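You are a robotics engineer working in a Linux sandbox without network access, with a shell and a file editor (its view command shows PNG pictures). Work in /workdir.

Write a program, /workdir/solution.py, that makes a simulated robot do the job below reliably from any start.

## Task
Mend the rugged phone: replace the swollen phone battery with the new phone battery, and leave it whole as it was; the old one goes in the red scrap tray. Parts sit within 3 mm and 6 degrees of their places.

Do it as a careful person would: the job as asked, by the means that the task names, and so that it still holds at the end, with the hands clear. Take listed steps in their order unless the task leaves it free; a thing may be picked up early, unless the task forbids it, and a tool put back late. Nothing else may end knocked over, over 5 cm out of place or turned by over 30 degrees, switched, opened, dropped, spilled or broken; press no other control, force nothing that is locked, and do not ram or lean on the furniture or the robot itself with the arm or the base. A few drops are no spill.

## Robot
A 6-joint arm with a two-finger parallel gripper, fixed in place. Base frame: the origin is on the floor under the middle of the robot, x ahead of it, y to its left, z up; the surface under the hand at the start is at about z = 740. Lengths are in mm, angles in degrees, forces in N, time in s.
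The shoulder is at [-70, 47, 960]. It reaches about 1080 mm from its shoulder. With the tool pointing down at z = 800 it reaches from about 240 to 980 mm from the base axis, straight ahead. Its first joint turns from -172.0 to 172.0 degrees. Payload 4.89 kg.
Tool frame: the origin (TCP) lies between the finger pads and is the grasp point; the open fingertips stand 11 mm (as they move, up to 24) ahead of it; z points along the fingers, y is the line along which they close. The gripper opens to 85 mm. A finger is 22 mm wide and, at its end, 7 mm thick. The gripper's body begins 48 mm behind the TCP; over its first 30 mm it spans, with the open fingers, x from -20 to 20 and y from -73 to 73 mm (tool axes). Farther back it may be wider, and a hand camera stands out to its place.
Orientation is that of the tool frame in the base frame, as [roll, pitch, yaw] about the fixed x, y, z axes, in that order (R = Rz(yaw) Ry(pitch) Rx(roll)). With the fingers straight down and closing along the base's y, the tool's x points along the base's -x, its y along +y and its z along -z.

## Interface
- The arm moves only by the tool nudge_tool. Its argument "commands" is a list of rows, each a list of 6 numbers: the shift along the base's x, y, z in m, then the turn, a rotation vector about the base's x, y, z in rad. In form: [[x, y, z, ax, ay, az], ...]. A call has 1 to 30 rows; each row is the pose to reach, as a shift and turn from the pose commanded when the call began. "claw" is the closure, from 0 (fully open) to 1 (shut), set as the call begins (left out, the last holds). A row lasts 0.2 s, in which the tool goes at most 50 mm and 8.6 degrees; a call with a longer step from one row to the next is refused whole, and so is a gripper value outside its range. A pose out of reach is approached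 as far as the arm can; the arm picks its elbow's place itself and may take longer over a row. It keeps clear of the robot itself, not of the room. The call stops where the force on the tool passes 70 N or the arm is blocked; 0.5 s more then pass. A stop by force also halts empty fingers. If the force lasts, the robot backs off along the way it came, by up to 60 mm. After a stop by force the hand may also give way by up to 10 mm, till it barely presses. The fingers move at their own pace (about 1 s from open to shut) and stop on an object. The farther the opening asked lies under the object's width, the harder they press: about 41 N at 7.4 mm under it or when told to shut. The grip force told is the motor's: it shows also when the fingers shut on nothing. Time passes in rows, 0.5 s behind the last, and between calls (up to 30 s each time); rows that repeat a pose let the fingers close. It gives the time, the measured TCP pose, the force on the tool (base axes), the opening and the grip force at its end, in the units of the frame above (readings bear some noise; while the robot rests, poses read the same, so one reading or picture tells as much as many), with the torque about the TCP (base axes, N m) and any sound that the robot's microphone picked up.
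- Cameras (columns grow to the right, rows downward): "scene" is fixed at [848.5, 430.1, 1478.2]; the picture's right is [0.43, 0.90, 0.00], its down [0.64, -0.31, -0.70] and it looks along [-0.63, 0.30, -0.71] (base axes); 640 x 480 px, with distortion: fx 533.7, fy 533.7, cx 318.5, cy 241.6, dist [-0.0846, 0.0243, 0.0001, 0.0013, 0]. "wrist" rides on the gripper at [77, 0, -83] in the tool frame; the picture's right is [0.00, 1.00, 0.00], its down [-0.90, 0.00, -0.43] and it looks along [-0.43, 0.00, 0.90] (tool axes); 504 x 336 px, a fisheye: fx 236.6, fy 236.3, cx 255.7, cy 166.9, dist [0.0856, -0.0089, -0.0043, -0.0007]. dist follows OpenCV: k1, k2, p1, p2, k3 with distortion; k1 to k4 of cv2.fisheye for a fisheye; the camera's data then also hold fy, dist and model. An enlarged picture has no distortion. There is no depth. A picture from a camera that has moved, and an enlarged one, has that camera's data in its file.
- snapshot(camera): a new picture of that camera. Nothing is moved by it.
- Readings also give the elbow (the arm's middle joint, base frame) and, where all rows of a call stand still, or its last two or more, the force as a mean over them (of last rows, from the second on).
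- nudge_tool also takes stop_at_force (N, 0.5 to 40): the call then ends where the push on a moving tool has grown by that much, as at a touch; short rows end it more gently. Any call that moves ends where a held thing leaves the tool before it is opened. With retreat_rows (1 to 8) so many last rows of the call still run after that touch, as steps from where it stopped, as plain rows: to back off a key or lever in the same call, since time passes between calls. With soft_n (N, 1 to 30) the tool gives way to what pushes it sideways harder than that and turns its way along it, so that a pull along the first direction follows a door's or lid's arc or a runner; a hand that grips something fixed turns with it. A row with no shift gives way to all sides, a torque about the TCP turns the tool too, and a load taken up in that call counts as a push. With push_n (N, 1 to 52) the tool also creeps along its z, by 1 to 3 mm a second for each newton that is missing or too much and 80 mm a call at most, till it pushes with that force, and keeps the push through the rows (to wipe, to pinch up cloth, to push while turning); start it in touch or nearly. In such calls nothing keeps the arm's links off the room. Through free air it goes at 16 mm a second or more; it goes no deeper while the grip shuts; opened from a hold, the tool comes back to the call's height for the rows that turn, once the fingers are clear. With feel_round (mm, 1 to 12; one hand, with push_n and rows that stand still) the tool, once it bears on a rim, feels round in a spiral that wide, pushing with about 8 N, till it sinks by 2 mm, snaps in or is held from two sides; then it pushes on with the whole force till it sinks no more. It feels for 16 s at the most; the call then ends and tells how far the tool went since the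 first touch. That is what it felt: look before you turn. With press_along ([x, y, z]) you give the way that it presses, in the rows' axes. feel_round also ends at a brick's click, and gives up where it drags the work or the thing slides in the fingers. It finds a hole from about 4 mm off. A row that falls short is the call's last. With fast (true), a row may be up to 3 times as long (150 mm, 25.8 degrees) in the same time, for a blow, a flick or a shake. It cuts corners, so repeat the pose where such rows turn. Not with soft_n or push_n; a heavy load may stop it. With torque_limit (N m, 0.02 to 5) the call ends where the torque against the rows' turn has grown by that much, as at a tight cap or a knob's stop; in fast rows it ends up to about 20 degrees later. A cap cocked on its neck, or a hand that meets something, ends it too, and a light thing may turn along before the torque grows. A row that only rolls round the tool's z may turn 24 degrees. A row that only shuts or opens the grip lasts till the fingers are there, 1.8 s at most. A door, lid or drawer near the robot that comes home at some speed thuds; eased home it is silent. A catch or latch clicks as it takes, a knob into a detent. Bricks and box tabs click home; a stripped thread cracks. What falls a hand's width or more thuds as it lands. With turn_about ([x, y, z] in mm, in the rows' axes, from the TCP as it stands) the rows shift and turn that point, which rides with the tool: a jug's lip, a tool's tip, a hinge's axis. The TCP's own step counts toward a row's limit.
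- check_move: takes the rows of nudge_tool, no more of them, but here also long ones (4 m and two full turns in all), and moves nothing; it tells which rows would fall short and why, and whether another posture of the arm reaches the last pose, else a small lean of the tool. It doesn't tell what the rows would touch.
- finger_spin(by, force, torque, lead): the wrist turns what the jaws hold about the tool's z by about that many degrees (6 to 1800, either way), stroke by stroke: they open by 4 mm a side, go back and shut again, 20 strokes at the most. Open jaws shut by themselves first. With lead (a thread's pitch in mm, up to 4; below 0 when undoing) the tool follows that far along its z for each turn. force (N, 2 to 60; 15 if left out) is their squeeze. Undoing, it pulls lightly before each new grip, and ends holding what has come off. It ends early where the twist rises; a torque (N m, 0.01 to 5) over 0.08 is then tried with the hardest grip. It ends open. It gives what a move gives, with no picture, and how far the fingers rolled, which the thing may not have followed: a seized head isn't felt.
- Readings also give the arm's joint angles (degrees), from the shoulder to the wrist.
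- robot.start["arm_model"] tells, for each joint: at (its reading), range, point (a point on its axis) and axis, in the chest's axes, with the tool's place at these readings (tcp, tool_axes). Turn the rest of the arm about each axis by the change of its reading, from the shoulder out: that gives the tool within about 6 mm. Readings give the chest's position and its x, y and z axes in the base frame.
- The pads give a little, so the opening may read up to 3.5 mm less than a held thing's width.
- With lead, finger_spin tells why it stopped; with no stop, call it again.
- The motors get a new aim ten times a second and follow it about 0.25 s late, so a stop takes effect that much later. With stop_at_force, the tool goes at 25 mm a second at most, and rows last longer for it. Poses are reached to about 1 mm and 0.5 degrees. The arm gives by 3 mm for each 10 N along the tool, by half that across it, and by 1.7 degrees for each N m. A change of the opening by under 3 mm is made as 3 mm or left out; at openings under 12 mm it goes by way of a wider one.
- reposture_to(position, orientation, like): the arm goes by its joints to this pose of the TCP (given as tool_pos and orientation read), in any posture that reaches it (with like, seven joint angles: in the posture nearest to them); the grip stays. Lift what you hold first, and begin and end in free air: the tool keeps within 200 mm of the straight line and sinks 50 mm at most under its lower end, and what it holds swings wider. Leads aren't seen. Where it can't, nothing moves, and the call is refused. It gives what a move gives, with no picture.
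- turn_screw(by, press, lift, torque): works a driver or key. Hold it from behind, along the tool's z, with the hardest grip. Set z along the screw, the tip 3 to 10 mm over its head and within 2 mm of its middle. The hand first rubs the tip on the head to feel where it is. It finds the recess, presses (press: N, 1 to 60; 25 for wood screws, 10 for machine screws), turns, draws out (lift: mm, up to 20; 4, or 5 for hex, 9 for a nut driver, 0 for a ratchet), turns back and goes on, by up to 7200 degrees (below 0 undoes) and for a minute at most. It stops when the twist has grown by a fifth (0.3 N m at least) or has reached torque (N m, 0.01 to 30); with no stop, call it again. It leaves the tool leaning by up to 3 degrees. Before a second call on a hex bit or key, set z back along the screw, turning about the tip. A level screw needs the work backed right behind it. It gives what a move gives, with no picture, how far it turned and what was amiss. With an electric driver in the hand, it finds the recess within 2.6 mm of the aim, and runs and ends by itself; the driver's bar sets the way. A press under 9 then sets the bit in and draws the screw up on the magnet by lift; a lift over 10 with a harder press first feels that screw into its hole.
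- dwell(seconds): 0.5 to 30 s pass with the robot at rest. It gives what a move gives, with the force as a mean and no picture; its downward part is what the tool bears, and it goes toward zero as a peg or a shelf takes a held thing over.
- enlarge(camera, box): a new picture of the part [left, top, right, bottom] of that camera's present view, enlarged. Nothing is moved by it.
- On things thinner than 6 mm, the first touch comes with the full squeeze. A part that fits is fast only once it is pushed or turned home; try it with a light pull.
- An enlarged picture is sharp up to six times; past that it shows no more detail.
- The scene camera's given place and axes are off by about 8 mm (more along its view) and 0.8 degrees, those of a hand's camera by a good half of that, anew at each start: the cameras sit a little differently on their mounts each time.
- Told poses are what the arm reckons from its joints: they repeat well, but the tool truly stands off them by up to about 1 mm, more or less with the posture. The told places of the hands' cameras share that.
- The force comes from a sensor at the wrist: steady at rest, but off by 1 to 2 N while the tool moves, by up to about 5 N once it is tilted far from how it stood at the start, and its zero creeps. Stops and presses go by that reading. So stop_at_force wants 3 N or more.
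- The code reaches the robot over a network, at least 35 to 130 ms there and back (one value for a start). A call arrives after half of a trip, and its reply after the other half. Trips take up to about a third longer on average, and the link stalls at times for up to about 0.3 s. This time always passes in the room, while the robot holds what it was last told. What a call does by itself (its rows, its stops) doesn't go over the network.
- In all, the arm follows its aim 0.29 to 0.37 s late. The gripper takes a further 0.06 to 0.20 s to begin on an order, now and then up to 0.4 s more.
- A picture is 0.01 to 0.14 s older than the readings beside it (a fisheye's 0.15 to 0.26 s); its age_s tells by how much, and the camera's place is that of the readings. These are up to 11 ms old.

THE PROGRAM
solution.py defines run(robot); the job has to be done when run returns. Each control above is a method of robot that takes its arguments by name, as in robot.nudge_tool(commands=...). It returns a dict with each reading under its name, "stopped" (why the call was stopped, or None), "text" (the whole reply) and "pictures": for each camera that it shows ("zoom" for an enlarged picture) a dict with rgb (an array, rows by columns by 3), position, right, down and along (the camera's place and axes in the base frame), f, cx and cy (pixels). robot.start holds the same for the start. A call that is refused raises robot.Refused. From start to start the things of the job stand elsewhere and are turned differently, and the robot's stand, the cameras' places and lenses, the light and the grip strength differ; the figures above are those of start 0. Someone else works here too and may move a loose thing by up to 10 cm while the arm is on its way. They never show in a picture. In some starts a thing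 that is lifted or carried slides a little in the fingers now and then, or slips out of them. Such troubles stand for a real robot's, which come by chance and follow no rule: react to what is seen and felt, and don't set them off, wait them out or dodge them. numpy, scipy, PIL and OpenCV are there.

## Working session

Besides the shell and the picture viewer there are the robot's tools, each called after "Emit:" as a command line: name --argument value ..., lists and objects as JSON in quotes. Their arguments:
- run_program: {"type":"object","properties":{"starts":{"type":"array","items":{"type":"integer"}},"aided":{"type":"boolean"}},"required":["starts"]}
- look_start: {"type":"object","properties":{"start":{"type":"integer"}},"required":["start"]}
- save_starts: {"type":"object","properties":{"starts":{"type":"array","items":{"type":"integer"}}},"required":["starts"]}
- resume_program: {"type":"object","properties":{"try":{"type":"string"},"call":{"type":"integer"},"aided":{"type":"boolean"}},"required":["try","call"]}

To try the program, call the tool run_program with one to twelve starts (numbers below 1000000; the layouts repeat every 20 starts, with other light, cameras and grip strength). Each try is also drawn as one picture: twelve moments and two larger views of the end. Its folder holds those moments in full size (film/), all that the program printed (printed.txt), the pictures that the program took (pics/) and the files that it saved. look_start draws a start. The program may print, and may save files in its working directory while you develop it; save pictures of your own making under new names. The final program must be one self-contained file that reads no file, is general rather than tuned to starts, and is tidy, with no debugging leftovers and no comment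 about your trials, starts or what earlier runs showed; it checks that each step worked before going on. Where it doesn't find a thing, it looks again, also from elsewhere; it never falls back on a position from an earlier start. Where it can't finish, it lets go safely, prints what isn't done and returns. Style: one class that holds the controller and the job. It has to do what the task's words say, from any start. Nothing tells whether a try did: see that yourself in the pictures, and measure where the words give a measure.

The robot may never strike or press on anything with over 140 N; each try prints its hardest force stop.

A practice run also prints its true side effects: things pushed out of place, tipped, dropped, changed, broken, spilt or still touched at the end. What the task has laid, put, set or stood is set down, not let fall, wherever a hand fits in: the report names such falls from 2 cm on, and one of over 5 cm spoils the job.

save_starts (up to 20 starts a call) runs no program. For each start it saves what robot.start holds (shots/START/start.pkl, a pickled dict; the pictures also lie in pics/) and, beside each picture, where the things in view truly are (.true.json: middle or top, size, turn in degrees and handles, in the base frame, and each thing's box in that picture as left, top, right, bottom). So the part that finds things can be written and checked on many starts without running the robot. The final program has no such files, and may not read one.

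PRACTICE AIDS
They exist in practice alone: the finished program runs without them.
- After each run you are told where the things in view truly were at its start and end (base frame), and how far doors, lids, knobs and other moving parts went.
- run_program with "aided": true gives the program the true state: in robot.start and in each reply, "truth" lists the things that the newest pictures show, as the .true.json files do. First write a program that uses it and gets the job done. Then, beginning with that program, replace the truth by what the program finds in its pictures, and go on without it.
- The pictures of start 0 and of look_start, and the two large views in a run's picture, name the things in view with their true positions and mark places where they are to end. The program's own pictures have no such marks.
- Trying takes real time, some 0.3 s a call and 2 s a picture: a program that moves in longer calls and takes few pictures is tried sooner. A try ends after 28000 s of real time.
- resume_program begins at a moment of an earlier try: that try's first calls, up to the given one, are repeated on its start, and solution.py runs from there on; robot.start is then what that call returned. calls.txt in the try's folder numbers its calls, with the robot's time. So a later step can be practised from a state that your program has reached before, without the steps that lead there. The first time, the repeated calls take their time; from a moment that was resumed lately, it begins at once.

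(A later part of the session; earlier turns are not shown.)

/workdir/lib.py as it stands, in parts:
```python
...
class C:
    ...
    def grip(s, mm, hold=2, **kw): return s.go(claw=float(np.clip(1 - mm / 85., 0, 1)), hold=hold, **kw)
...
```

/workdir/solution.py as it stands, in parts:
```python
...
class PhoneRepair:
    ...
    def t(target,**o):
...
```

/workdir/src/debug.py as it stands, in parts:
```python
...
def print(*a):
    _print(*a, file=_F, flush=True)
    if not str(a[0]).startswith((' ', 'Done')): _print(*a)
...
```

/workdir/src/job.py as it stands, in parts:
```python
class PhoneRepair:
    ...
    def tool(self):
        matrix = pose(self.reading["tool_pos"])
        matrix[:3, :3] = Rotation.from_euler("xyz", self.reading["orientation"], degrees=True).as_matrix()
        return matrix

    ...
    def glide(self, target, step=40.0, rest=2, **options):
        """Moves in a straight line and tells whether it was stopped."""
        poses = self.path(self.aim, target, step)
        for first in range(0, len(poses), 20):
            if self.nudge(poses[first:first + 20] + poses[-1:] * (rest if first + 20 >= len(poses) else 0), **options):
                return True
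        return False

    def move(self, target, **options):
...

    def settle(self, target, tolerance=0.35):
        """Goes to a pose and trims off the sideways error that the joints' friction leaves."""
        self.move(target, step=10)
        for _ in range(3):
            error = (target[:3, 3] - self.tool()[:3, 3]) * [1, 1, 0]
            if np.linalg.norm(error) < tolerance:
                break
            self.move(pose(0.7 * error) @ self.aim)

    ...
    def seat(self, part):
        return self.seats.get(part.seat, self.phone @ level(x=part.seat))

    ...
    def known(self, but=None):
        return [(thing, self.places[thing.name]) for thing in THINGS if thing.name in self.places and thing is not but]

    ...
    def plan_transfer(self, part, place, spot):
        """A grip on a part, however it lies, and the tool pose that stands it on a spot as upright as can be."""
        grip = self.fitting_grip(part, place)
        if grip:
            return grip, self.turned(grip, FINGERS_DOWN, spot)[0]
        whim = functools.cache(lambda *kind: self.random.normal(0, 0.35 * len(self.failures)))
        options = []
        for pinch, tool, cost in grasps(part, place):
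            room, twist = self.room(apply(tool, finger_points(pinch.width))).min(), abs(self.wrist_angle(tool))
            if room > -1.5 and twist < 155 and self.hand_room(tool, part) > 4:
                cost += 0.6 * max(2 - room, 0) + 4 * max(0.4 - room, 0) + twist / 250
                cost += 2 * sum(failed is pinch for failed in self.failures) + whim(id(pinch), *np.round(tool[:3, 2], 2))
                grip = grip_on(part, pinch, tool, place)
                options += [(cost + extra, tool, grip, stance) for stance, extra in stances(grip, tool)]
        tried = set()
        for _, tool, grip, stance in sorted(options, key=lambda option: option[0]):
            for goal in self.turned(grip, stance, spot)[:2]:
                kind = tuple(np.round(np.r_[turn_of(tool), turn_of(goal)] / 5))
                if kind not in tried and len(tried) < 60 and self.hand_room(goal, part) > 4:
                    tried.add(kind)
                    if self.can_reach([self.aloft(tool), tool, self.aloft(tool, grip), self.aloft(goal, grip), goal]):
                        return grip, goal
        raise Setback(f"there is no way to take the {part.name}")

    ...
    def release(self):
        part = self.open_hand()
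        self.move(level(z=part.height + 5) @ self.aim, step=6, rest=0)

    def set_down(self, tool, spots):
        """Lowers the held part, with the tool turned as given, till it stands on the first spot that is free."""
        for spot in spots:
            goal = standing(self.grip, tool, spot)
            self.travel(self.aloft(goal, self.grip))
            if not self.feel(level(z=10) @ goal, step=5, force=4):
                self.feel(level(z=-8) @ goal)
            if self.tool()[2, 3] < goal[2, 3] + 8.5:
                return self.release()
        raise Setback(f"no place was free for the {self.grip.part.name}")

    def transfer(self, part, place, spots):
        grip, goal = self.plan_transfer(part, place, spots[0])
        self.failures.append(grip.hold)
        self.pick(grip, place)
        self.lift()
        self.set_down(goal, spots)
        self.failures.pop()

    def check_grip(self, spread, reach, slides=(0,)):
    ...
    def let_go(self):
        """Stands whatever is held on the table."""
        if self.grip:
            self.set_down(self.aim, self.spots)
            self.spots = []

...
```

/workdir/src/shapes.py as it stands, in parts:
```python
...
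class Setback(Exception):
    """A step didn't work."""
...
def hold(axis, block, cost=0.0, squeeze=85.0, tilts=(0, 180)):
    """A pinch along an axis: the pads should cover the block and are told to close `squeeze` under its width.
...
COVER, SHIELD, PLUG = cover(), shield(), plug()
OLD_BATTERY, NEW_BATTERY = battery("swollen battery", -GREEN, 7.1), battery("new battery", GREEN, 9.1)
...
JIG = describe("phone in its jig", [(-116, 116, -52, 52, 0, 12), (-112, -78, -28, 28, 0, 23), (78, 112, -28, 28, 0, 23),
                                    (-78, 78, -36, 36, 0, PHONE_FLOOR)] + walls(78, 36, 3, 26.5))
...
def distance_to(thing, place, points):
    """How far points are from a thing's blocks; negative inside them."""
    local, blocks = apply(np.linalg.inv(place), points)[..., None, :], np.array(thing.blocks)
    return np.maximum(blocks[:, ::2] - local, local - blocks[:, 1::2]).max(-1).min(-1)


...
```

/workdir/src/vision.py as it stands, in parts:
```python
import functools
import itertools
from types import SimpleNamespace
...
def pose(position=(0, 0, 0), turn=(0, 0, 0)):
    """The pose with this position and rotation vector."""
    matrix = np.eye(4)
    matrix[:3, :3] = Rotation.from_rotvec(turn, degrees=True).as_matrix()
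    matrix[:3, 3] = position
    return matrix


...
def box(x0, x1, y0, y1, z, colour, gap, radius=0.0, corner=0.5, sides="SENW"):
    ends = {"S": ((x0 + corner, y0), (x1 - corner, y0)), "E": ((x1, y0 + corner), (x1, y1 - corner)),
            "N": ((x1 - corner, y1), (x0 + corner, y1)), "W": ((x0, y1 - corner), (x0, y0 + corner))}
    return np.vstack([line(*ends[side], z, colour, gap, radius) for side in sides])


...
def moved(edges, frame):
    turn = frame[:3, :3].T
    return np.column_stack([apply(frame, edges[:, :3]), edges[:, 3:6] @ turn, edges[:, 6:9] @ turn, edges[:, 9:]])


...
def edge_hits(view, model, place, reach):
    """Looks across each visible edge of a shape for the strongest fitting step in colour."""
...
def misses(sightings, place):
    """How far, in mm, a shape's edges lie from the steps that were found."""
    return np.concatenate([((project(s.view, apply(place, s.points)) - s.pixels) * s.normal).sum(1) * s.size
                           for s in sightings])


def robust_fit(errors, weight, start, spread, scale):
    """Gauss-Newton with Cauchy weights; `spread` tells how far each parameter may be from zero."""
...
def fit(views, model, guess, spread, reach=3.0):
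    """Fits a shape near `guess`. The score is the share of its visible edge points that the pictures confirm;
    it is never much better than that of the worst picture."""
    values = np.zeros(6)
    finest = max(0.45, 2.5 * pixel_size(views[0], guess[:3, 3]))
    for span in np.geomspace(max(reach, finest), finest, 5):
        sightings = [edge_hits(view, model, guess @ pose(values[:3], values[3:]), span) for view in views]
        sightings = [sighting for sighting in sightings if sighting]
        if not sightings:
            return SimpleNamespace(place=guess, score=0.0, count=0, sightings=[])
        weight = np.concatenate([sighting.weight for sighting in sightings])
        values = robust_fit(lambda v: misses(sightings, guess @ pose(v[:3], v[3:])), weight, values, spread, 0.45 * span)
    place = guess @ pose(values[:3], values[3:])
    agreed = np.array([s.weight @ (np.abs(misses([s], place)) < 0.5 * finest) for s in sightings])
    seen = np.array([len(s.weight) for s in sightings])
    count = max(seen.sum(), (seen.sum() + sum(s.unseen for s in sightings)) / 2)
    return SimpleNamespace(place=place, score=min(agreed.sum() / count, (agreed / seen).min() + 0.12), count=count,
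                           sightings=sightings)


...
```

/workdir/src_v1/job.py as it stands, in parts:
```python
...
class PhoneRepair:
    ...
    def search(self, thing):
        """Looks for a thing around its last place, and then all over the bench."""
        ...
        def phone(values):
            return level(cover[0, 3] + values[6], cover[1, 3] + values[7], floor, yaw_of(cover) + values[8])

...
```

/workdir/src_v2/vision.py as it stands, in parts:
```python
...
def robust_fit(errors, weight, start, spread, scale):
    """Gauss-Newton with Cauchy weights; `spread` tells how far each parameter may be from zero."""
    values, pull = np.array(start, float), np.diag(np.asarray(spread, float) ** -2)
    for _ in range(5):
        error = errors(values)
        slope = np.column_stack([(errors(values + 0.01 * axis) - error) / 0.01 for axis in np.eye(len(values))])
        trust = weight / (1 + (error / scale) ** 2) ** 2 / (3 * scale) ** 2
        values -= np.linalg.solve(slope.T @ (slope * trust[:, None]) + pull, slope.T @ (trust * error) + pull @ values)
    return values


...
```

```bash
cd /workdir; n=$(grep -n "SURVEY new battery" runs/020_start9/log.txt | cut -d: -f1); sed -n "$((n-8)),$((n+112))p" runs/020_start9/log.txt | cut -c1-170 | grep -v "fit new battery marks pic .* 0.7 score"; grep CALIB runs/020_start9/log.txt; grep "MEASURE swollen" runs/020_start9/log.txt
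```

```text
      fit new battery hull pic [55, 56, 57] 10 score 0.88 [-155.01, -46.82, -22.63, -0.63, 0.25, -125.52]
  > measure new battery
    #262 t540 [-149.39, -38.38, 57.7, 0.4, 0.0, 54.81] err [-0.2, 0.3, -0.3] F [0.0, 0.1, 0.4] op 85.3 0.1 j6 22.1  
    #263 t541 [-149.39, -38.58, 53.3, 0.4, 0.0, 54.71] err [-0.2, 0.1, 0.3] F [0.6, 0.2, 0.1] op 85.3 0.1 j6 22.2  
      fit new battery marks pic [58] 0.15 score 1.00 [-154.88, -46.76, -22.01, -0.0, -0.0, -125.54]
      likeness 4.36
      fit new battery marks pic [58] 10 score 1.00 [-154.63, -46.45, -22.87, -0.49, 0.69, -125.43]
  MEASURE new battery [-154.88, -46.76, -22.0, 0.0, 0.0, -125.54]
  SURVEY new battery [-154.88, -46.76, -22.0, 0.0, 0.0, -125.54]
  > pick
    #265 t542 [-149.39, -38.58, 58.0, 0.4, 0.0, 54.71] err [-0.2, 0.1, 0.0] F [0.1, 0.3, -0.5] op 85.3 0.0 j6 22.2  
    #266 t544 [-155.4, -46.57, 58.0, 0.4, 0.0, 54.71] err [-0.5, 0.2, 0.0] F [0.4, 0.7, 0.0] op 55.1 0.1 j6 22.5  
    #267 t546 [-155.3, -46.47, 14.8, 0.4, 0.0, 54.71] err [-0.4, 0.3, 0.0] F [0.4, 0.0, 0.4] op 55.1 0.1 j6 22.5  
    #268 t547 [-155.3, -46.37, 14.9, 0.4, 0.0, 54.71] err [-0.4, 0.4, 0.1] F [0.5, 0.0, 0.6] op 55.1 0.1 j6 22.5  
    #269 t549 [-155.4, -46.47, 1.1, 0.4, 0.0, 54.71] err [-0.5, 0.3, 0.0] F [0.2, -0.1, 0.0] op 55.1 0.1 j6 22.6  
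    #270 t551 [-155.4, -46.37, 1.3, 0.4, 0.0, 54.71] err [-0.5, 0.4, 0.2] F [0.0, 0.2, 0.1] op 45.9 30.6 j6 22.6  
  > check_grip
      fit new battery marks pic [59] 0.2 score 1.00 [-155.44, -46.43, -22.03, -0.01, -0.09, -125.24]
  GRIP new battery [-0.07, -0.17, -23.33, 0.39, -0.09, -179.94]
    #272 t553 [-155.5, -46.67, 10.9, 0.4, 0.0, 54.71] err [-0.6, 0.1, -0.2] F [-0.1, 0.0, -1.5] op 45.9 30.6 j6 22.6  
  > insert
    #273 t554 [-155.5, -46.17, 42.4, 0.4, 0.0, 54.71] err [-0.6, 0.6, -0.1] F [-0.1, 0.0, -1.2] op 45.9 30.1 j6 22.6  
    #274 t558 [23.47, -0.25, 42.6, 0.7, 0.1, 179.91] err [-0.0, -0.2, 0.3] F [-0.2, 0.2, -0.6] op 45.9 30.7 j6 -116.5  
    #275 t559 [23.27, 0.25, 37.3, 0.7, 0.1, 179.91] err [-0.2, 0.3, -0.0] F [0.2, 0.0, -0.3] op 45.9 30.8 j6 -116.5  
  > check_grip
  GRIP new battery [-0.04, -0.13, -23.41, 0.38, -0.31, 179.97]
    #277 t561 [23.37, 0.25, 29.6, 0.7, -0.4, 179.91] err [-0.3, 0.2, 0.2] F [0.1, 0.0, -0.4] op 45.9 30.4 j6 -116.6  
    #278 t562 [23.37, 0.25, 29.6, 0.7, -0.4, 179.91] err [-0.4, 0.4, 0.2] F [0.1, 0.2, -0.3] op 45.9 30.5 j6 -116.6  
    #279 t564 [23.37, 0.25, 29.6, 0.7, -0.4, 179.91] err [-0.6, 0.6, 0.2] F [-0.1, 0.4, -0.4] op 45.9 30.2 j6 -116.6  
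    #280 t565 [24.37, -0.85, 29.5, 0.7, -0.4, 179.91] err [0.2, -0.4, 0.1] F [0.3, 0.0, -0.7] op 45.9 30.8 j6 -116.7  
    #281 t567 [24.37, -0.65, 27.6, 0.6, -0.4, 179.91] err [0.0, 0.0, 0.0] F [-0.4, 0.2, 0.8] op 45.9 30.4 j6 -116.7 stopped in row 6: the force on the tool changed by as 
    #282 t568 [24.37, -0.55, 27.4, 0.5, -0.1, 179.91] err [0.0, 0.1, 2.3] F [-0.5, -0.5, 4.4] op 45.9 30.7 j6 -116.7  
    #283 t569 [24.47, -0.35, 27.3, 0.4, 0.0, 179.81] err [0.1, 0.3, 3.3] F [-1.1, -1.2, 6.6] op 45.9 31.1 j6 -116.6  
  > height_over
  HEIGHT 3.89 [0.97, -0.37, 3.89, -0.02, -0.31, -0.22]
    #284 t571 [23.27, 0.25, 34.9, 0.4, -0.5, -179.69] err [-0.4, 0.2, -0.5] F [0.5, -0.2, -1.0] op 45.9 30.2 j6 -117.2  
  > check_grip
  GRIP new battery [-0.02, -0.1, -23.47, 0.37, -0.34, -179.93]
    #286 t573 [23.37, 0.25, 29.3, 0.4, -0.5, -179.69] err [-0.3, 0.2, -0.2] F [0.1, -0.2, -0.5] op 45.9 30.3 j6 -117.1  
    #287 t574 [23.37, 0.25, 29.4, 0.4, -0.5, -179.69] err [-0.5, 0.4, -0.1] F [0.0, 0.0, -0.2] op 45.9 29.8 j6 -117.1  
    #288 t575 [23.37, 0.25, 29.4, 0.4, -0.5, -179.69] err [-0.7, 0.5, -0.1] F [0.0, -0.1, -0.4] op 45.9 30.6 j6 -117.1  
    #289 t577 [24.27, -0.75, 28.9, 0.4, -0.5, -179.69] err [0.0, -0.3, -0.6] F [0.1, 0.1, -0.7] op 45.9 30.2 j6 -117.3  
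    #290 t578 [24.37, -0.85, 27.4, 0.5, -0.4, -179.69] err [0.0, 0.0, 0.0] F [-0.2, 0.3, 0.1] op 45.9 30.3 j6 -117.3 stopped in row 5: the force on the tool changed by as
    #291 t580 [24.27, -0.75, 27.2, 0.5, -0.2, -179.69] err [-0.1, 0.1, 2.6] F [-0.8, -0.5, 4.2] op 45.9 30.3 j6 -117.1  
    #292 t581 [24.17, -0.75, 27.1, 0.5, 0.0, -179.69] err [-0.2, 0.1, 3.7] F [-1.6, -1.1, 6.5] op 45.9 30.3 j6 -117.1  
  > height_over
  HEIGHT 3.63 [0.65, -0.84, 3.63, -0.13, -0.34, 0.38]
    #293 t583 [23.08, 0.55, 35.1, 0.5, -0.4, 179.81] err [-0.6, 0.5, -0.4] F [0.1, 0.4, -0.8] op 45.9 30.4 j6 -116.6  
  > check_grip
  GRIP new battery [-0.01, -0.12, -23.49, 0.36, -0.32, -179.93]
    #295 t584 [24.38, 0.45, 29.5, 0.5, -0.4, 179.81] err [-0.3, 0.4, 0.0] F [0.1, 0.4, -0.5] op 45.9 30.7 j6 -116.7  
    #296 t586 [24.38, 0.45, 29.5, 0.5, -0.4, 179.81] err [-0.5, 0.7, 0.0] F [0.0, 0.3, -0.5] op 45.9 30.1 j6 -116.7  
    #297 t587 [24.38, 0.45, 29.5, 0.5, -0.4, 179.81] err [-0.7, 1.0, 0.0] F [0.1, 0.2, -0.7] op 45.9 30.6 j6 -116.7  
    #298 t588 [25.17, -0.65, 29.4, 0.5, -0.4, 179.81] err [-0.1, 0.3, -0.1] F [0.0, 0.2, -0.4] op 45.9 30.6 j6 -116.8  
    #299 t590 [25.37, -0.55, 27.6, 0.4, -0.3, 179.81] err [0.0, 0.0, 0.0] F [0.5, 0.5, 0.9] op 45.9 30.2 j6 -116.8 stopped in row 6: the force on the tool changed by as m
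    #300 t592 [25.37, -0.45, 27.4, 0.4, -0.1, 179.81] err [0.0, 0.1, 2.4] F [-0.7, -0.5, 4.5] op 45.9 31.3 j6 -116.7  
    #301 t593 [25.37, -0.35, 27.3, 0.4, 0.0, 179.81] err [0.0, 0.2, 3.5] F [-0.9, -0.9, 6.5] op 45.9 30.6 j6 -116.6  
  > height_over
  HEIGHT 3.81 [1.83, -0.38, 3.81, -0.04, -0.32, -0.12]
    #302 t595 [22.97, 0.35, 35.1, 0.5, -0.4, 179.81] err [-0.7, 0.3, -0.4] F [0.4, 0.3, -1.0] op 45.9 30.3 j6 -116.6  
  > check_grip
  GRIP new battery [0.01, -0.12, -23.52, 0.35, -0.35, -179.92]
    #304 t596 [21.87, 0.35, 28.8, 0.5, -0.4, 179.81] err [-0.8, 0.3, -0.7] F [0.1, 0.1, -0.7] op 45.9 30.6 j6 -116.5  
    #305 t598 [21.88, 0.45, 28.8, 0.5, -0.4, 179.81] err [-1.4, 0.7, -0.7] F [0.3, 0.1, -0.4] op 45.9 30.7 j6 -116.5  
    #306 t599 [23.27, -0.65, 29.5, 0.5, -0.4, 179.81] err [-0.6, -0.1, -0.0] F [-0.1, 0.2, -0.9] op 45.9 30.4 j6 -116.6  
    #307 t600 [22.88, 0.65, 29.5, 0.5, -0.4, 179.81] err [-0.6, 0.8, -0.0] F [-0.3, 0.2, -0.8] op 45.9 30.3 j6 -116.6  
    #308 t603 [22.98, 0.65, 23.3, 0.5, -0.4, 179.81] err [0.0, 0.0, 0.0] F [0.1, 0.3, 0.3] op 45.9 30.3 j6 -116.6 stopped in row 9: the force on the tool changed by as mu
    #309 t604 [22.98, 0.75, 23.1, 0.4, -0.2, 179.81] err [0.0, 0.1, 2.5] F [-0.6, -0.8, 4.4] op 45.9 31.1 j6 -116.5  
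    #310 t606 [22.98, 0.65, 23.1, 0.4, -0.2, 179.91] err [0.0, 0.0, 3.5] F [-0.8, 1.1, 6.1] op 45.9 30.2 j6 -116.6  
  > height_over
  HEIGHT -0.42 [-0.67, 0.63, -0.42, -0.05, -0.15, -0.01]
    #311 t607 [22.98, 0.75, 23.1, 0.4, -0.2, 179.81] err [0.0, 0.1, 0.7] F [-0.5, -0.4, 2.6] op 45.9 30.3 j6 -116.5  
  > release
    #312 t608 [22.97, 0.05, 22.5, 0.4, -0.2, 179.81] err [0.0, -0.6, 0.1] F [0.1, 0.4, 0.0] op 54.0 0.1 j6 -116.5  
    #313 t610 [22.97, -0.05, 36.1, 0.4, -0.2, 179.81] err [0.0, -0.7, -0.3] F [0.1, 0.3, -0.4] op 54.0 0.1 j6 -116.5  
  > observe new battery
  > measure new battery
    #314 t611 [22.87, 0.25, 58.3, 0.4, -0.2, 179.81] err [-0.1, -0.4, 0.0] F [0.1, 0.3, -0.2] op 54.0 0.0 j6 -116.5  
    #315 t615 [31.77, 0.24, 63.5, 0.0, -0.1, 23.51] err [0.2, -0.4, -0.3] F [0.4, 0.3, -0.1] op 85.3 0.1 j6 39.2  
    #316 t617 [32.88, 0.43, 64.6, 0.0, -0.1, -0.09] err [-0.0, -0.3, -0.0] F [-0.2, -0.1, -0.2] op 85.3 0.0 j6 62.7  
      fit new battery marks pic [64] 0.15 score 1.00 [23.84, 0.45, -0.01, -0.0, 0.01, -0.1]
      likeness 4.78
      fit new battery marks pic [64] 10 score 1.00 [24.18, 0.47, -0.86, -0.22, -0.38, -0.08]
  MEASURE new battery [23.84, 0.45, 0.0, 0.0, 0.0, -0.1]
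Done: put in the new battery.
  > free_spots battery connector
    #318 t620 [19.59, -180.84, 237.8, 0.0, -0.1, -0.09] err [-0.4, -0.8, -0.2] F [0.0, 0.8, -0.3] op 85.3 0.1 j6 54.2  
  SPOTS [[-84.0, -114.0], [-122.0, -162.0], [90.0, -114.0]]
  > observe battery connector
  > measure battery connector
    #320 t625 [-24.32, -124.37, 81.4, 0.0, 0.0, 156.81] err [0.1, -0.3, -0.1] F [0.4, 0.4, -0.1] op 85.3 0.1 j6 -95.0  
    #321 t626 [-31.01, -115.96, 58.3, -0.3, -0.0, -179.79] err [0.1, -0.2, 0.3] F [0.4, 0.0, 0.4] op 85.3 0.1 j6 -117.4  
    #322 t627 [-30.91, -116.06, 53.0, -0.2, 0.0, -179.89] err [0.2, -0.3, 0.0] F [0.7, 0.2, 0.3] op 85.3 0.1 j6 -117.3  
  CALIB mount [3.91, 4.88, -14.5, -0.04, 0.59, -0.15] phone [210.13, 644.71, 762.3, 0.0, 0.0, 0.09]
  MEASURE swollen battery [23.55, -0.02, 0.0, 0.0, 0.0, 0.03]
  MEASURE swollen battery [225.18, 14.79, -18.0, 0.0, 0.0, -0.09]
  MEASURE swollen battery [225.21, 14.71, -18.0, 0.0, 0.0, -0.06]
```

```bash
cd /workdir; cat > st.py <<'E'
import sys,glob,re,numpy as np
n=0; sp=[]; H=[]
for r in sys.argv[1:]:
  for d in sorted(glob.glob('/workdir/runs/%03d_start*'%int(r))):
    try: L=open(d+'/log.txt').read().splitlines()
    except: continue
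    for i,l in enumerate(L):
        if l.startswith('  > pick'):
            n+=1
            for k in L[i+1:i+10]:
                if not k.startswith('    #'): break
                if 'changed by' in k: sp.append(d[-11:]+k[:135]); break
                if re.search(r'op [\d.]+ [1-4]\d',k): break
        if 'GRIP' in l: name=l.split('GRIP')[1].split('[')[0].strip()
        if 'HEIGHT' in l:
            v=eval(l[l.index('['):]); H.append((name,v,d[-11:]))
print(n,'picks',len(sp),'stops'); print('\n'.join(sp))
for nm in sorted({h[0] for h in H}):
    A=np.array([h[1] for h in H if h[0]==nm]); ok=A[:,2]<2.3
    print(nm,len(A),'fail',(~ok).sum(),'ok mean',A[ok].mean(0).round(2),'sd',A[ok].std(0).round(2),'min',A[ok,:2].min(0),'max',A[ok,:2].max(0))
    for h in H:
        if h[0]==nm and h[1][2]>=2.3: print('     ',h[1],h[2])
E
python3 st.py 8 9 10 11 12 13 14 16 17 18 19 20
```

```text
415 picks 7 stops
018_start15    #137 t190 [-237.03, 0.87, 6.3, 0.1, -0.0, 74.25] err [0.0, 0.0, 0.0] F [0.4, -0.2, 0.8] op 55.2 0.1 j6 2.6 stopped in row 5: the fo
020_start10    #71 t142 [14.71, -55.6, 22.7, -2.5, -18.8, 89.51] err [0.0, 0.0, 0.0] F [1.3, 0.0, 2.3] op 34.4 0.1 j6 -35.9 stopped in row 12: the
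020_start13    #363 t650 [-51.35, -86.0, 11.2, 0.2, -0.2, 6.19] err [0.0, 0.0, 0.0] F [0.6, 0.1, -0.5] op 66.0 0.1 j6 44.1 stopped in row 7: the f
020_start14    #219 t405 [-32.46, -90.88, 3.3, 0.1, -0.2, 16.92] err [0.0, 0.0, 0.0] F [-0.3, -0.6, -0.2] op 55.2 0.2 j6 36.6 stopped in row 6: th
/020_start3    #194 t334 [-216.6, -110.51, 5.8, 0.2, 0.0, 29.99] err [0.0, 0.0, 0.0] F [-0.4, -0.2, 2.0] op 55.1 0.1 j6 51.1 stopped in row 6: the
/020_start8    #72 t142 [-22.59, -54.83, 19.7, 0.7, -9.1, 89.04] err [0.0, 0.0, 0.0] F [0.0, 0.3, 0.4] op 34.9 0.1 j6 -36.3 stopped in row 11: the
/020_start9    #70 t137 [-26.52, -58.87, 19.7, 4.2, -18.4, 81.51] err [0.0, 0.0, 0.0] F [-0.2, 0.0, 0.1] op 34.3 0.2 j6 -20.0 stopped in row 12: t
back cover 15 fail 0 ok mean [ 0.15  0.17  1.    0.    0.04 -0.02] sd [0.2  0.24 0.19 0.04 0.11 0.14] min [-0.32 -0.46] max [0.43 0.51]
back cover True 16 fail 0 ok mean [ 0.1   0.28  1.15 -0.   -0.01 -0.05] sd [0.24 0.2  0.17 0.   0.07 0.09] min [-0.37 -0.2 ] max [0.44 0.66]
battery connector 15 fail 0 ok mean [ 0.16  0.17  1.26  0.01 -0.18 -0.03] sd [0.21 0.19 0.22 0.18 0.14 0.21] min [-0.17 -0.13] max [0.65 0.56]
battery connector True 17 fail 0 ok mean [ 0.09  0.21  1.26  0.03 -0.04  0.01] sd [0.2  0.24 0.14 0.12 0.1  0.14] min [-0.4  -0.13] max [0.35 0.74]
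connector shield 15 fail 0 ok mean [ 0.02  0.09  0.96  0.1  -0.06  0.1 ] sd [0.27 0.19 0.22 0.17 0.15 0.21] min [-0.37 -0.16] max [0.45 0.51]
connector shield True 18 fail 1 ok mean [ 0.06 -0.05  1.19  0.06 -0.08  0.04] sd [0.29 0.22 0.27 0.09 0.11 0.19] min [-0.39 -0.48] max [0.72 0.37]
      [-0.17, 0.82, 4.86, 0.11, 0.12, 0.01] 014_start17
new battery 18 fail 3 ok mean [ 0.09  0.18 -0.06 -0.   -0.04 -0.01] sd [0.4  0.24 0.22 0.06 0.19 0.21] min [-0.67 -0.26] max [0.8  0.66]
      [0.97, -0.37, 3.89, -0.02, -0.31, -0.22] /020_start9
      [0.65, -0.84, 3.63, -0.13, -0.34, 0.38] /020_start9
      [1.83, -0.38, 3.81, -0.04, -0.32, -0.12] /020_start9
new battery True 24 fail 6 ok mean [ 0.1   0.22 -0.1  -0.02 -0.06  0.01] sd [0.37 0.19 0.29 0.09 0.2  0.19] min [-0.65 -0.16] max [0.76 0.48]
      [-0.57, 0.28, 2.85, -0.0, 0.27, -0.15] 014_start15
      [-0.23, 0.23, 5.49, -0.11, -0.03, 0.15] 014_start15
      [1.08, 0.29, 6.03, -0.01, -0.24, -0.21] 014_start15
      [-1.29, -0.26, 3.02, 0.09, 0.17, 0.32] 014_start15
      [-0.27, 0.61, 5.81, -0.02, 0.39, -0.0] 014_start15
      [-0.71, -0.66, 2.79, 0.07, 0.29, 0.03] 014_start15
```

```bash
cd /workdir; cp -r src src_v3; python3 - <<'E'
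def sub(f,a,b):
    s=open(f).read(); assert s.count(a)==1,(f,a,s.count(a)); open(f,'w').write(s.replace(a,b))
S='src/shapes.py'; J='src/job.py'; V='src/vision.py'
sub(J,'''    def set_down(self, tool, spots):
        """Lowers the held part, with the tool turned as given, till it stands on the first spot that is free."""
''','''    def set_down(self, tool, spots):
        """Lowers the held part, with the tool turned as given, onto one spot after another; tells if one was free."""
''')
sub(J,'''                return self.release()
        raise Setback(f"no place was free for the {self.grip.part.name}")
''','''                return True
        return False
''')
sub(J,'''        self.set_down(goal, spots)
        self.failures.pop()
''','''        if not self.set_down(goal, spots):
            raise Setback(f"no place was free for the {part.name}")
        self.release()
        self.failures.pop()
''')
sub(J,'''        """Stands whatever is held on the table."""
        if self.grip:
            self.set_down(self.aim, self.spots)
''','''        """Stands whatever is held on the table, or else on what lies there."""
        if self.grip:
            self.set_down(self.aim, self.spots)
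            self.release()
''')
sub(J,'''tolerance=0.35):''','''tolerance=0.4):''')
sub(J,'''        for _ in range(3):
            error = (target''','''        for _ in range(5):
            error = (target''')
sub(V,'''import functools
''','''"""Replaces the swollen battery of a rugged phone.

The back cover, the connector shield and the battery connector come off and are parked on bare table. The swollen
battery goes into the scrap tray, the new one into the phone, and the parts go back in reverse order. Things are
found by fitting their edges to the hand camera's pictures. Each step is repeated till a look shows it done, and a
part that has been moved or has slipped out of the fingers is searched for, stood upright and taken again.
"""
import functools
''')
E
python3 build.py; awk 'length>120{print FILENAME": "FNR": "length": "$0}' solution.py; python3 -m pyflakes solution.py; python3 - <<'E'
import ast,re,collections
s=open('/workdir/solution.py').read(); t=ast.parse(s)
names=[n.name for n in ast.walk(t) if isinstance(n,(ast.FunctionDef,ast.ClassDef))]+[x.id for n in t.body if isinstance(n,ast.Assign) for tg in n.targets for x in ast.walk(tg) if isinstance(x,ast.Name)]
for n in names:
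    c=len(re.findall(r'\b'+n+r'\b',s))
    if c<2: print('unused',n)
E
wc solution.py
```

```text
solution.py: 118: 123:         tables.append(moved(box(-a, a, -b, b, c, colour, gap, radius, sides="SN" * int(a > 1) + "EW" * int(b > 1)), frame))
solution.py: 215: 124:                     holds=[hold(1, (-9, 4, -28.35, 28.35, 2, 12)), hold(0, (-12.9, 12.9, -8, 8, 7, 11), 1.5, tilts=(0, 70)),
solution.py: 448: 121:         values = robust_fit(lambda v: misses(sightings, guess @ pose(v[:3], v[3:])), weight, values, spread, 0.45 * span)
solution.py: 468: 126:         outlines.append((points[keep], np.degrees(np.arctan2(-along[keep, 0], along[keep, 1])), [*map(tuple, colours[keep])]))
solution.py: 801: 126:         for yaw, height, ahead in ((0, 200, -100), (0, 200, 50), (90, 130, 10), (180, 130, 10), (180, 200, 30), (0, 110, 10)):
solution.py: 817: 123:         self.places = {JIG.name: self.bench, **{part.name: self.seat(part) for part in (COVER, SHIELD, PLUG, OLD_BATTERY)}}
solution.py: 834: 121:         return np.min([points[..., 2] - self.table] + [distance_to(*known, points) for known in self.known(but)], axis=0)
solution.py: 974: 121:                 cost += 2 * sum(failed is pinch for failed in self.failures) + whim(id(pinch), *np.round(tool[:3, 2], 2))
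unused __init__
 1160  7309 60119 solution.py
python3.13: No module named pyflakes
```

```bash
cd /workdir; python3 - <<'E'
def sub(f,a,b):
    s=open(f).read(); assert s.count(a)==1,(f,a,s.count(a)); open(f,'w').write(s.replace(a,b))
S='src/shapes.py'; J='src/job.py'; V='src/vision.py'; W='src/vision2.py'
import os
def anysub(a,b):
    for f in (S,J,V,W):
        if a in open(f).read(): return sub(f,a,b)
    raise SystemExit('missing '+a)
anysub('''        tables.append(moved(box(-a, a, -b, b, c, colour, gap, radius, sides="SN" * int(a > 1) + "EW" * int(b > 1)), frame))
''','''        sides = "SN" * int(a > 1) + "EW" * int(b > 1)
        tables.append(moved(box(-a, a, -b, b, c, colour, gap, radius, sides=sides), frame))
''')
anysub('''holds=[hold(1, (-9, 4, -28.35, 28.35, 2, 12)), hold(0, (-12.9, 12.9, -8, 8, 7, 11), 1.5, tilts=(0, 70)),
''','''holds=[hold(1, (-9, 4, -28.35, 28.35, 2, 12)),
                           hold(0, (-12.9, 12.9, -8, 8, 7, 11), 1.5, tilts=(0, 70)),
''')
anysub('''        values = robust_fit(lambda v: misses(sightings, guess @ pose(v[:3], v[3:])), weight, values, spread, 0.45 * span)
    place = guess @ pose(values[:3], values[3:])
''','''        values = robust_fit(lambda trial: misses(sightings, placed(trial)), weight, values, spread, 0.45 * span)
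    place = placed(values)
''')
anysub('''    values = np.zeros(6)
    finest''','''    def placed(change):
        return guess @ pose(change[:3], change[3:])

    values = np.zeros(6)
    finest''')
anysub('''edge_hits(view, model, guess @ pose(values[:3], values[3:]), span)''','''edge_hits(view, model, placed(values), span)''')
anysub('''        outlines.append((points[keep], np.degrees(np.arctan2(-along[keep, 0], along[keep, 1])), [*map(tuple, colours[keep])]))
''','''        headings = np.degrees(np.arctan2(-along[keep, 0], along[keep, 1]))
        outlines.append((points[keep], headings, [*map(tuple, colours[keep])]))
''')
anysub('''        for yaw, height, ahead in ((0, 200, -100), (0, 200, 50), (90, 130, 10), (180, 130, 10), (180, 200, 30), (0, 110, 10)):
''','''        for yaw, height, ahead in ((0, 200, -100), (0, 200, 50), (90, 130, 10),
                                   (180, 130, 10), (180, 200, 30), (0, 110, 10)):
''')
anysub('''        self.places = {JIG.name: self.bench, **{part.name: self.seat(part) for part in (COVER, SHIELD, PLUG, OLD_BATTERY)}}
''','''        self.places = {part.name: self.seat(part) for part in (COVER, SHIELD, PLUG, OLD_BATTERY)}
        self.places[JIG.name] = self.bench
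''')
anysub('''        return np.min([points[..., 2] - self.table] + [distance_to(*known, points) for known in self.known(but)], axis=0)
''','''        distances = [distance_to(*known, points) for known in self.known(but)]
        return np.min([points[..., 2] - self.table, *distances], axis=0)
''')
anysub('''        whim = functools.cache(lambda *kind: self.random.normal(0, 0.35 * len(self.failures)))
''','''        variety = functools.cache(lambda *direction: self.random.normal(0, 0.35 * len(self.failures)))
''')
anysub('''self.failures) + whim(id(pinch), *np.round(tool[:3, 2], 2))''','''self.failures) + variety(*np.round(tool[:3, 2], 2))''')
anysub('''        """A grip on a part, however it lies, and the tool pose that stands it on a spot as upright as can be."""
''','''        """A grip on a part, however it lies, and the tool pose that stands it on a spot as upright as can be.
        After a failure, other holds and directions are preferred."""
''')
E
python3 build.py; awk 'length>120{print FILENAME": "FNR": "length": "$0}' solution.py; python3 build.py d; python3 t15.py | head -5
```

```text
connector [-60 -83 -10 179   0 173] 1.9s ax 0 cov 1.00 room 1.9 grasp [ 0.  0. 83.] goal [ 0.  0. 90.] up [ 0.01  0.01 -1.  ] fall 0.0
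connector [-70 -38  -7  31  -6  14] 1.4s ax 1 cov 0.39 room 1.9 grasp [31. -0. 18.] goal [0. 7. 0.] up [0. 0. 1.] fall 0.0
connector [-22 -73 -10 180   0  75] 2.2s ax 1 cov 0.78 room 1.8 grasp [-0. -0. 75.] goal [-0. -0.  0.] up [ 0.01  0.01 -1.  ] fall 0.0
connector [-58 -47  -8  29  21 -15] 1.3s ax 1 cov 0.64 room 1.4 grasp [ 27.   0. -26.] goal [  0. -24.  -0.] up [-0.  0.  1.] fall 0.0
connector [-185  -98   -9  180    0 -126] 2.5s ax 1 cov 0.39 room 2.2 grasp [  0. -37.  54.] goal [ 0. 52.  0.] up [ 1.    0.   -0.03] fall 0.3
```

Emit:
run_program --starts '[100,101,102,103,104,105,106,107,108,109,110,111]' --aided true

```text
start 100: the program ran to its end; ended at 371 s after 255 calls; force stops 0; side effects: none; picture: runs/021_start100/film.png
truly, at the start (base frame, mm): new phone battery middle [57.0, 694.0, 744.0], turned 50.0 degrees; phone back cover middle [310.0, 695.0, 776.0], turned 0.0 degrees; red scrap tray top [535.0, 710.0, 744.0], turned 0.0 degrees
truly, at the end (base frame, mm): phone back cover middle [310.0, 695.0, 776.0], turned 0.0 degrees; swollen phone battery middle [535.0, 710.0, 748.0], turned 0.0 degrees; red scrap tray top [535.0, 710.0, 744.0], turned 0.0 degrees; scrap tray middle [535.0, 710.0, 751.0], turned 0.0 degrees; speed controller middle [735.0, 670.0, 744.0], turned 0.0 degrees; flight controller middle [735.0, 760.0, 744.0], turned 0.0 degrees; leaflet middle [441.0, 948.0, 873.0], turned -2.0 degrees; drone camera middle [735.0, 832.0, 752.0], turned 0.0 degrees; motor arm middle [856.0, 720.0, 757.0], turned 178.0 degrees; motor arm middle [856.0, 661.0, 757.0], turned -178.0 degrees; motor arm middle [856.0, 784.0, 757.0], turned -179.0 degrees; motor arm middle [856.0, 845.0, 757.0],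 turned 179.0 degrees

start 101: the program ran to its end; ended at 367 s after 256 calls; force stops 0; side effects: none; picture: runs/021_start101/film.png
truly, at the start (base frame, mm): new phone battery middle [132.0, 659.0, 744.0], turned -83.0 degrees; phone back cover middle [310.0, 545.0, 776.0], turned 0.0 degrees; red scrap tray top [535.0, 560.0, 744.0], turned 0.0 degrees; leaflet middle [316.0, 853.0, 873.0], turned -7.0 degrees
truly, at the end (base frame, mm): phone back cover middle [310.0, 545.0, 776.0], turned 0.0 degrees; swollen phone battery middle [535.0, 560.0, 748.0], turned 0.0 degrees; red scrap tray top [535.0, 560.0, 744.0], turned 0.0 degrees; scrap tray middle [535.0, 560.0, 751.0], turned 0.0 degrees; speed controller middle [735.0, 520.0, 744.0], turned 0.0 degrees; flight controller middle [735.0, 610.0, 744.0], turned 0.0 degrees; drone camera middle [735.0, 682.0, 752.0], turned 0.0 degrees; motor arm middle [856.0, 570.0, 757.0], turned 178.0 degrees; motor arm middle [856.0, 511.0, 757.0], turned -178.0 degrees; motor arm middle [856.0, 634.0, 757.0], turned -179.0 degrees; motor arm middle [856.0, 695.0, 757.0], turned 179.0 degrees; leaflet middle [316.0, 853.0, 873.0], turned -7.0 degrees

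start 102: the program ran to its end; ended at 411 s after 274 calls; force stops 0; side effects: none; picture: runs/021_start102/film.png
truly, at the start (base frame, mm): new phone battery middle [266.0, 631.0, 744.0], turned 173.0 degrees; phone back cover middle [260.0, 545.0, 776.0], turned 0.0 degrees; red scrap tray top [485.0, 560.0, 744.0], turned 0.0 degrees
truly, at the end (base frame, mm): phone back cover middle [260.0, 545.0, 776.0], turned 0.0 degrees; swollen phone battery middle [485.0, 560.0, 748.0], turned 0.0 degrees; red scrap tray top [485.0, 560.0, 744.0], turned 0.0 degrees; scrap tray middle [485.0, 560.0, 751.0], turned 0.0 degrees; speed controller middle [685.0, 520.0, 744.0], turned 0.0 degrees; flight controller middle [685.0, 610.0, 744.0], turned 0.0 degrees; drone camera middle [685.0, 682.0, 752.0], turned 0.0 degrees; leaflet middle [301.0, 802.0, 873.0], turned -2.0 degrees; motor arm middle [806.0, 570.0, 757.0], turned 178.0 degrees; motor arm middle [806.0, 511.0, 757.0], turned -178.0 degrees; motor arm middle [806.0, 635.0, 757.0], turned -179.0 degrees; motor arm middle [806.0, 695.0, 757.0], turned 179.0 degrees

start 103: the program ran to its end; ended at 387 s after 270 calls; force stops 0; side effects: none; picture: runs/021_start103/film.png
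truly, at the start (base frame, mm): new phone battery middle [-6.0, 434.0, 744.0], turned -150.0 degrees; phone back cover middle [210.0, 545.0, 776.0], turned 0.0 degrees; red scrap tray top [435.0, 560.0, 744.0], turned 0.0 degrees; scrap tray middle [435.0, 560.0, 751.0], turned 0.0 degrees; leaflet middle [87.0, 789.0, 873.0], turned 16.0 degrees; speed controller middle [635.0, 520.0, 744.0], turned 0.0 degrees; flight controller middle [635.0, 610.0, 744.0], turned 0.0 degrees; drone camera middle [635.0, 682.0, 752.0], turned 0.0 degrees
truly, at the end (base frame, mm): phone back cover middle [210.0, 545.0, 776.0], turned 0.0 degrees; swollen phone battery middle [435.0, 560.0, 748.0], turned 0.0 degrees; red scrap tray top [435.0, 560.0, 744.0], turned 0.0 degrees; scrap tray middle [435.0, 560.0, 751.0], turned 0.0 degrees; speed controller middle [635.0, 520.0, 744.0], turned 0.0 degrees; flight controller middle [635.0, 610.0, 744.0], turned 0.0 degrees; drone camera middle [635.0, 682.0, 752.0], turned 0.0 degrees; motor arm middle [756.0, 570.0, 757.0], turned 178.0 degrees; motor arm middle [756.0, 511.0, 757.0], turned -178.0 degrees; motor arm middle [756.0, 635.0, 757.0], turned -179.0 degrees; motor arm middle [756.0, 695.0, 757.0], turned 179.0 degrees; leaflet middle [87.0, 789.0, 873.0], turned 16.0 degrees

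start 104: the program ran to its end; ended at 405 s after 288 calls; force stops 0; side effects: none; picture: runs/021_start104/film.png
truly, at the start (base frame, mm): new phone battery middle [25.0, 783.0, 744.0], turned -123.0 degrees; phone back cover middle [210.0, 695.0, 776.0], turned 0.0 degrees; red scrap tray top [435.0, 710.0, 744.0], turned 0.0 degrees
truly, at the end (base frame, mm): phone back cover middle [210.0, 695.0, 776.0], turned 0.0 degrees; swollen phone battery middle [435.0, 710.0, 748.0], turned 0.0 degrees; red scrap tray top [435.0, 710.0, 744.0], turned 0.0 degrees; scrap tray middle [435.0, 710.0, 751.0], turned 0.0 degrees; speed controller middle [635.0, 670.0, 744.0], turned 0.0 degrees; flight controller middle [635.0, 760.0, 744.0], turned 0.0 degrees; drone camera middle [635.0, 833.0, 752.0], turned 0.0 degrees; leaflet middle [317.0, 989.0, 873.0], turned 7.0 degrees; motor arm middle [756.0, 720.0, 757.0], turned 178.0 degrees; motor arm middle [756.0, 662.0, 757.0], turned -178.0 degrees; motor arm middle [756.0, 785.0, 757.0], turned -179.0 degrees; motor arm middle [756.0, 845.0, 757.0], turned 179.0 degrees
Trying again: the fingers didn't close on the battery connector.

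start 105: the program ran to its end; ended at 360 s after 256 calls; force stops 0; side effects: none; picture: runs/021_start105/film.png
truly, at the start (base frame, mm): new phone battery middle [75.0, 488.0, 744.0], turned -52.0 degrees; phone back cover middle [360.0, 545.0, 776.0], turned 0.0 degrees; red scrap tray top [585.0, 560.0, 744.0], turned 0.0 degrees; leaflet middle [275.0, 773.0, 873.0], turned -13.0 degrees
truly, at the end (base frame, mm): phone back cover middle [360.0, 545.0, 776.0], turned 0.0 degrees; swollen phone battery middle [585.0, 559.0, 748.0], turned 0.0 degrees; red scrap tray top [585.0, 560.0, 744.0], turned 0.0 degrees; scrap tray middle [585.0, 560.0, 751.0], turned 0.0 degrees; speed controller middle [785.0, 520.0, 744.0], turned 0.0 degrees; flight controller middle [785.0, 610.0, 744.0], turned 0.0 degrees; drone camera middle [785.0, 682.0, 752.0], turned 0.0 degrees; motor arm middle [906.0, 570.0, 757.0], turned 178.0 degrees; motor arm middle [906.0, 511.0, 757.0], turned -178.0 degrees; motor arm middle [906.0, 634.0, 757.0], turned -179.0 degrees; motor arm middle [906.0, 695.0, 757.0], turned 179.0 degrees; leaflet middle [275.0, 773.0, 873.0], turned -13.0 degrees

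start 106: the program ran to its end; ended at 621 s after 434 calls; force stops 0; side effects: none; picture: runs/021_start106/film.png
truly, at the start (base frame, mm): new phone battery middle [416.0, 485.0, 744.0], turned -16.0 degrees; phone back cover middle [605.0, 308.0, 776.0], turned -45.0 degrees; red scrap tray top [774.0, 159.0, 744.0], turned -45.0 degrees
truly, at the end (base frame, mm): phone back cover middle [605.0, 308.0, 776.0], turned -45.0 degrees; swollen phone battery middle [774.0, 160.0, 748.0], turned -45.0 degrees; red scrap tray top [774.0, 159.0, 744.0], turned -45.0 degrees; scrap tray middle [774.0, 159.0, 751.0], turned -45.0 degrees; speed controller middle [887.0, -11.0, 744.0], turned -45.0 degrees; flight controller middle [951.0, 53.0, 744.0], turned -45.0 degrees; drone camera middle [1002.0, 104.0, 752.0], turned -45.0 degrees; motor arm middle [1008.0, -60.0, 757.0], turned 133.0 degrees; motor arm middle [967.0, -102.0, 757.0], turned 137.0 degrees; motor arm middle [1054.0, -15.0, 757.0], turned 136.0 degrees; motor arm middle [1097.0, 28.0, 757.0], turned 134.0 degrees; leaflet middle [839.0, 517.0, 873.0], turned -42.0 degrees
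Trying again: the fingers found no room beside the new battery.
Trying again: the new battery slipped out of the fingers.
Trying again: the connector shield didn't go in.
Trying again: the connector shield didn't go in.

start 107: the program ran to its end; ended at 514 s after 348 calls; force stops 0; side effects: none; picture: runs/021_start107/film.png
truly, at the start (base frame, mm): new phone battery middle [591.0, 89.0, 744.0], turned -72.0 degrees; phone back cover middle [545.0, -210.0, 776.0], turned -90.0 degrees; red scrap tray top [560.0, -435.0, 744.0], turned -90.0 degrees; scrap tray middle [560.0, -435.0, 751.0], turned -90.0 degrees; leaflet middle [786.0, -220.0, 873.0], turned -88.0 degrees; speed controller middle [520.0, -635.0, 744.0], turned -90.0 degrees; flight controller middle [610.0, -635.0, 744.0], turned -90.0 degrees; drone camera middle [683.0, -635.0, 752.0], turned -90.0 degrees; motor arm middle [512.0, -756.0, 757.0], turned 92.0 degrees
truly, at the end (base frame, mm): phone back cover middle [545.0, -210.0, 776.0], turned -90.0 degrees; swollen phone battery middle [559.0, -435.0, 748.0], turned -90.0 degrees; red scrap tray top [560.0, -435.0, 744.0], turned -90.0 degrees; scrap tray middle [560.0, -435.0, 751.0], turned -90.0 degrees; speed controller middle [520.0, -635.0, 744.0], turned -90.0 degrees; flight controller middle [610.0, -635.0, 744.0], turned -90.0 degrees; drone camera middle [683.0, -635.0, 752.0], turned -90.0 degrees; motor arm middle [570.0, -756.0, 757.0], turned 88.0 degrees; motor arm middle [512.0, -756.0, 757.0], turned 92.0 degrees; leaflet middle [786.0, -220.0, 873.0], turned -88.0 degrees; motor arm middle [635.0, -756.0, 757.0], turned 91.0 degrees; motor arm middle [695.0, -756.0, 757.0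], turned 89.0 degrees
Trying again: the back cover didn't go in.

start 108: the program ran to its end; ended at 354 s after 255 calls; force stops 0; side effects: none; picture: runs/021_start108/film.png
truly, at the start (base frame, mm): new phone battery middle [143.0, 365.0, 744.0], turned 106.0 degrees; phone back cover middle [260.0, 545.0, 776.0], turned 0.0 degrees; red scrap tray top [485.0, 560.0, 744.0], turned 0.0 degrees; scrap tray middle [485.0, 560.0, 751.0], turned 0.0 degrees; leaflet middle [243.0, 844.0, 873.0], turned 6.0 degrees; speed controller middle [685.0, 520.0, 744.0], turned 0.0 degrees
truly, at the end (base frame, mm): phone back cover middle [260.0, 545.0, 776.0], turned 0.0 degrees; swollen phone battery middle [485.0, 560.0, 748.0], turned 0.0 degrees; red scrap tray top [485.0, 560.0, 744.0], turned 0.0 degrees; scrap tray middle [485.0, 560.0, 751.0], turned 0.0 degrees; speed controller middle [685.0, 520.0, 744.0], turned 0.0 degrees; flight controller middle [685.0, 610.0, 744.0], turned 0.0 degrees; drone camera middle [685.0, 682.0, 752.0], turned 0.0 degrees; motor arm middle [806.0, 570.0, 757.0], turned 178.0 degrees; motor arm middle [806.0, 511.0, 757.0], turned -178.0 degrees; motor arm middle [806.0, 635.0, 757.0], turned -179.0 degrees; motor arm middle [806.0, 695.0, 757.0], turned 179.0 degrees; leaflet middle [243.0, 844.0, 873.0], turned 6.0 degrees

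start 109: the program ran to its end; ended at 392 s after 270 calls; force stops 0; side effects: none; picture: runs/021_start109/film.png
truly, at the start (base frame, mm): new phone battery middle [-15.0, 580.0, 744.0], turned 176.0 degrees; phone back cover middle [210.0, 645.0, 776.0], turned 0.0 degrees; red scrap tray top [435.0, 660.0, 744.0], turned 0.0 degrees; scrap tray middle [435.0, 660.0, 751.0], turned 0.0 degrees; speed controller middle [635.0, 620.0, 744.0], turned 0.0 degrees
truly, at the end (base frame, mm): phone back cover middle [210.0, 645.0, 776.0], turned 0.0 degrees; swollen phone battery middle [434.0, 660.0, 748.0], turned 0.0 degrees; red scrap tray top [435.0, 660.0, 744.0], turned 0.0 degrees; scrap tray middle [435.0, 660.0, 751.0], turned 0.0 degrees; speed controller middle [635.0, 620.0, 744.0], turned 0.0 degrees; flight controller middle [635.0, 710.0, 744.0], turned 0.0 degrees; drone camera middle [635.0, 782.0, 752.0], turned 0.0 degrees; motor arm middle [756.0, 670.0, 757.0], turned 178.0 degrees; motor arm middle [756.0, 611.0, 757.0], turned -178.0 degrees; motor arm middle [756.0, 735.0, 757.0], turned -179.0 degrees; motor arm middle [756.0, 795.0, 757.0], turned 179.0 degrees; leaflet middle [133.0, 919.0, 873.0], turned -2.0 degrees

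start 110: the program ran to its end; ended at 353 s after 254 calls; force stops 0; side effects: none; picture: runs/021_start110/film.png
truly, at the start (base frame, mm): new phone battery middle [64.0, 666.0, 744.0], turned 180.0 degrees; phone back cover middle [210.0, 545.0, 776.0], turned 0.0 degrees; red scrap tray top [435.0, 560.0, 744.0], turned 0.0 degrees
truly, at the end (base frame, mm): phone back cover middle [210.0, 545.0, 776.0], turned 0.0 degrees; swollen phone battery middle [435.0, 560.0, 748.0], turned 0.0 degrees; red scrap tray top [435.0, 560.0, 744.0], turned 0.0 degrees; scrap tray middle [435.0, 560.0, 751.0], turned 0.0 degrees; speed controller middle [635.0, 520.0, 744.0], turned 0.0 degrees; flight controller middle [635.0, 610.0, 744.0], turned 0.0 degrees; drone camera middle [635.0, 682.0, 752.0], turned 0.0 degrees; leaflet middle [326.0, 811.0, 873.0], turned -2.0 degrees; motor arm middle [756.0, 570.0, 757.0], turned 178.0 degrees; motor arm middle [756.0, 511.0, 757.0], turned -178.0 degrees; motor arm middle [756.0, 635.0, 757.0], turned -179.0 degrees; motor arm middle [756.0, 695.0, 757.0], turned 179.0 degrees

start 111: the program ran to its end; ended at 399 s after 275 calls; force stops 0; side effects: none; picture: runs/021_start111/film.png
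truly, at the start (base frame, mm): new phone battery middle [75.0, 734.0, 744.0], turned -165.0 degrees; phone back cover middle [210.0, 645.0, 776.0], turned 0.0 degrees; red scrap tray top [435.0, 660.0, 744.0], turned 0.0 degrees; leaflet middle [98.0, 915.0, 873.0], turned 8.0 degrees
truly, at the end (base frame, mm): phone back cover middle [210.0, 645.0, 776.0], turned 0.0 degrees; swollen phone battery middle [436.0, 659.0, 748.0], turned 0.0 degrees; red scrap tray top [435.0, 660.0, 744.0], turned 0.0 degrees; scrap tray middle [435.0, 660.0, 751.0], turned 0.0 degrees; speed controller middle [635.0, 620.0, 744.0], turned 0.0 degrees; flight controller middle [635.0, 710.0, 744.0], turned 0.0 degrees; drone camera middle [635.0, 782.0, 752.0], turned 0.0 degrees; motor arm middle [756.0, 670.0, 757.0], turned 178.0 degrees; motor arm middle [756.0, 611.0, 757.0], turned -178.0 degrees; motor arm middle [756.0, 735.0, 757.0], turned -179.0 degrees; motor arm middle [756.0, 795.0, 757.0], turned 179.0 degrees; leaflet middle [98.0, 915.0, 873.0], turned 8.0 degrees
Trying again: the fingers didn't close on the new battery.
```

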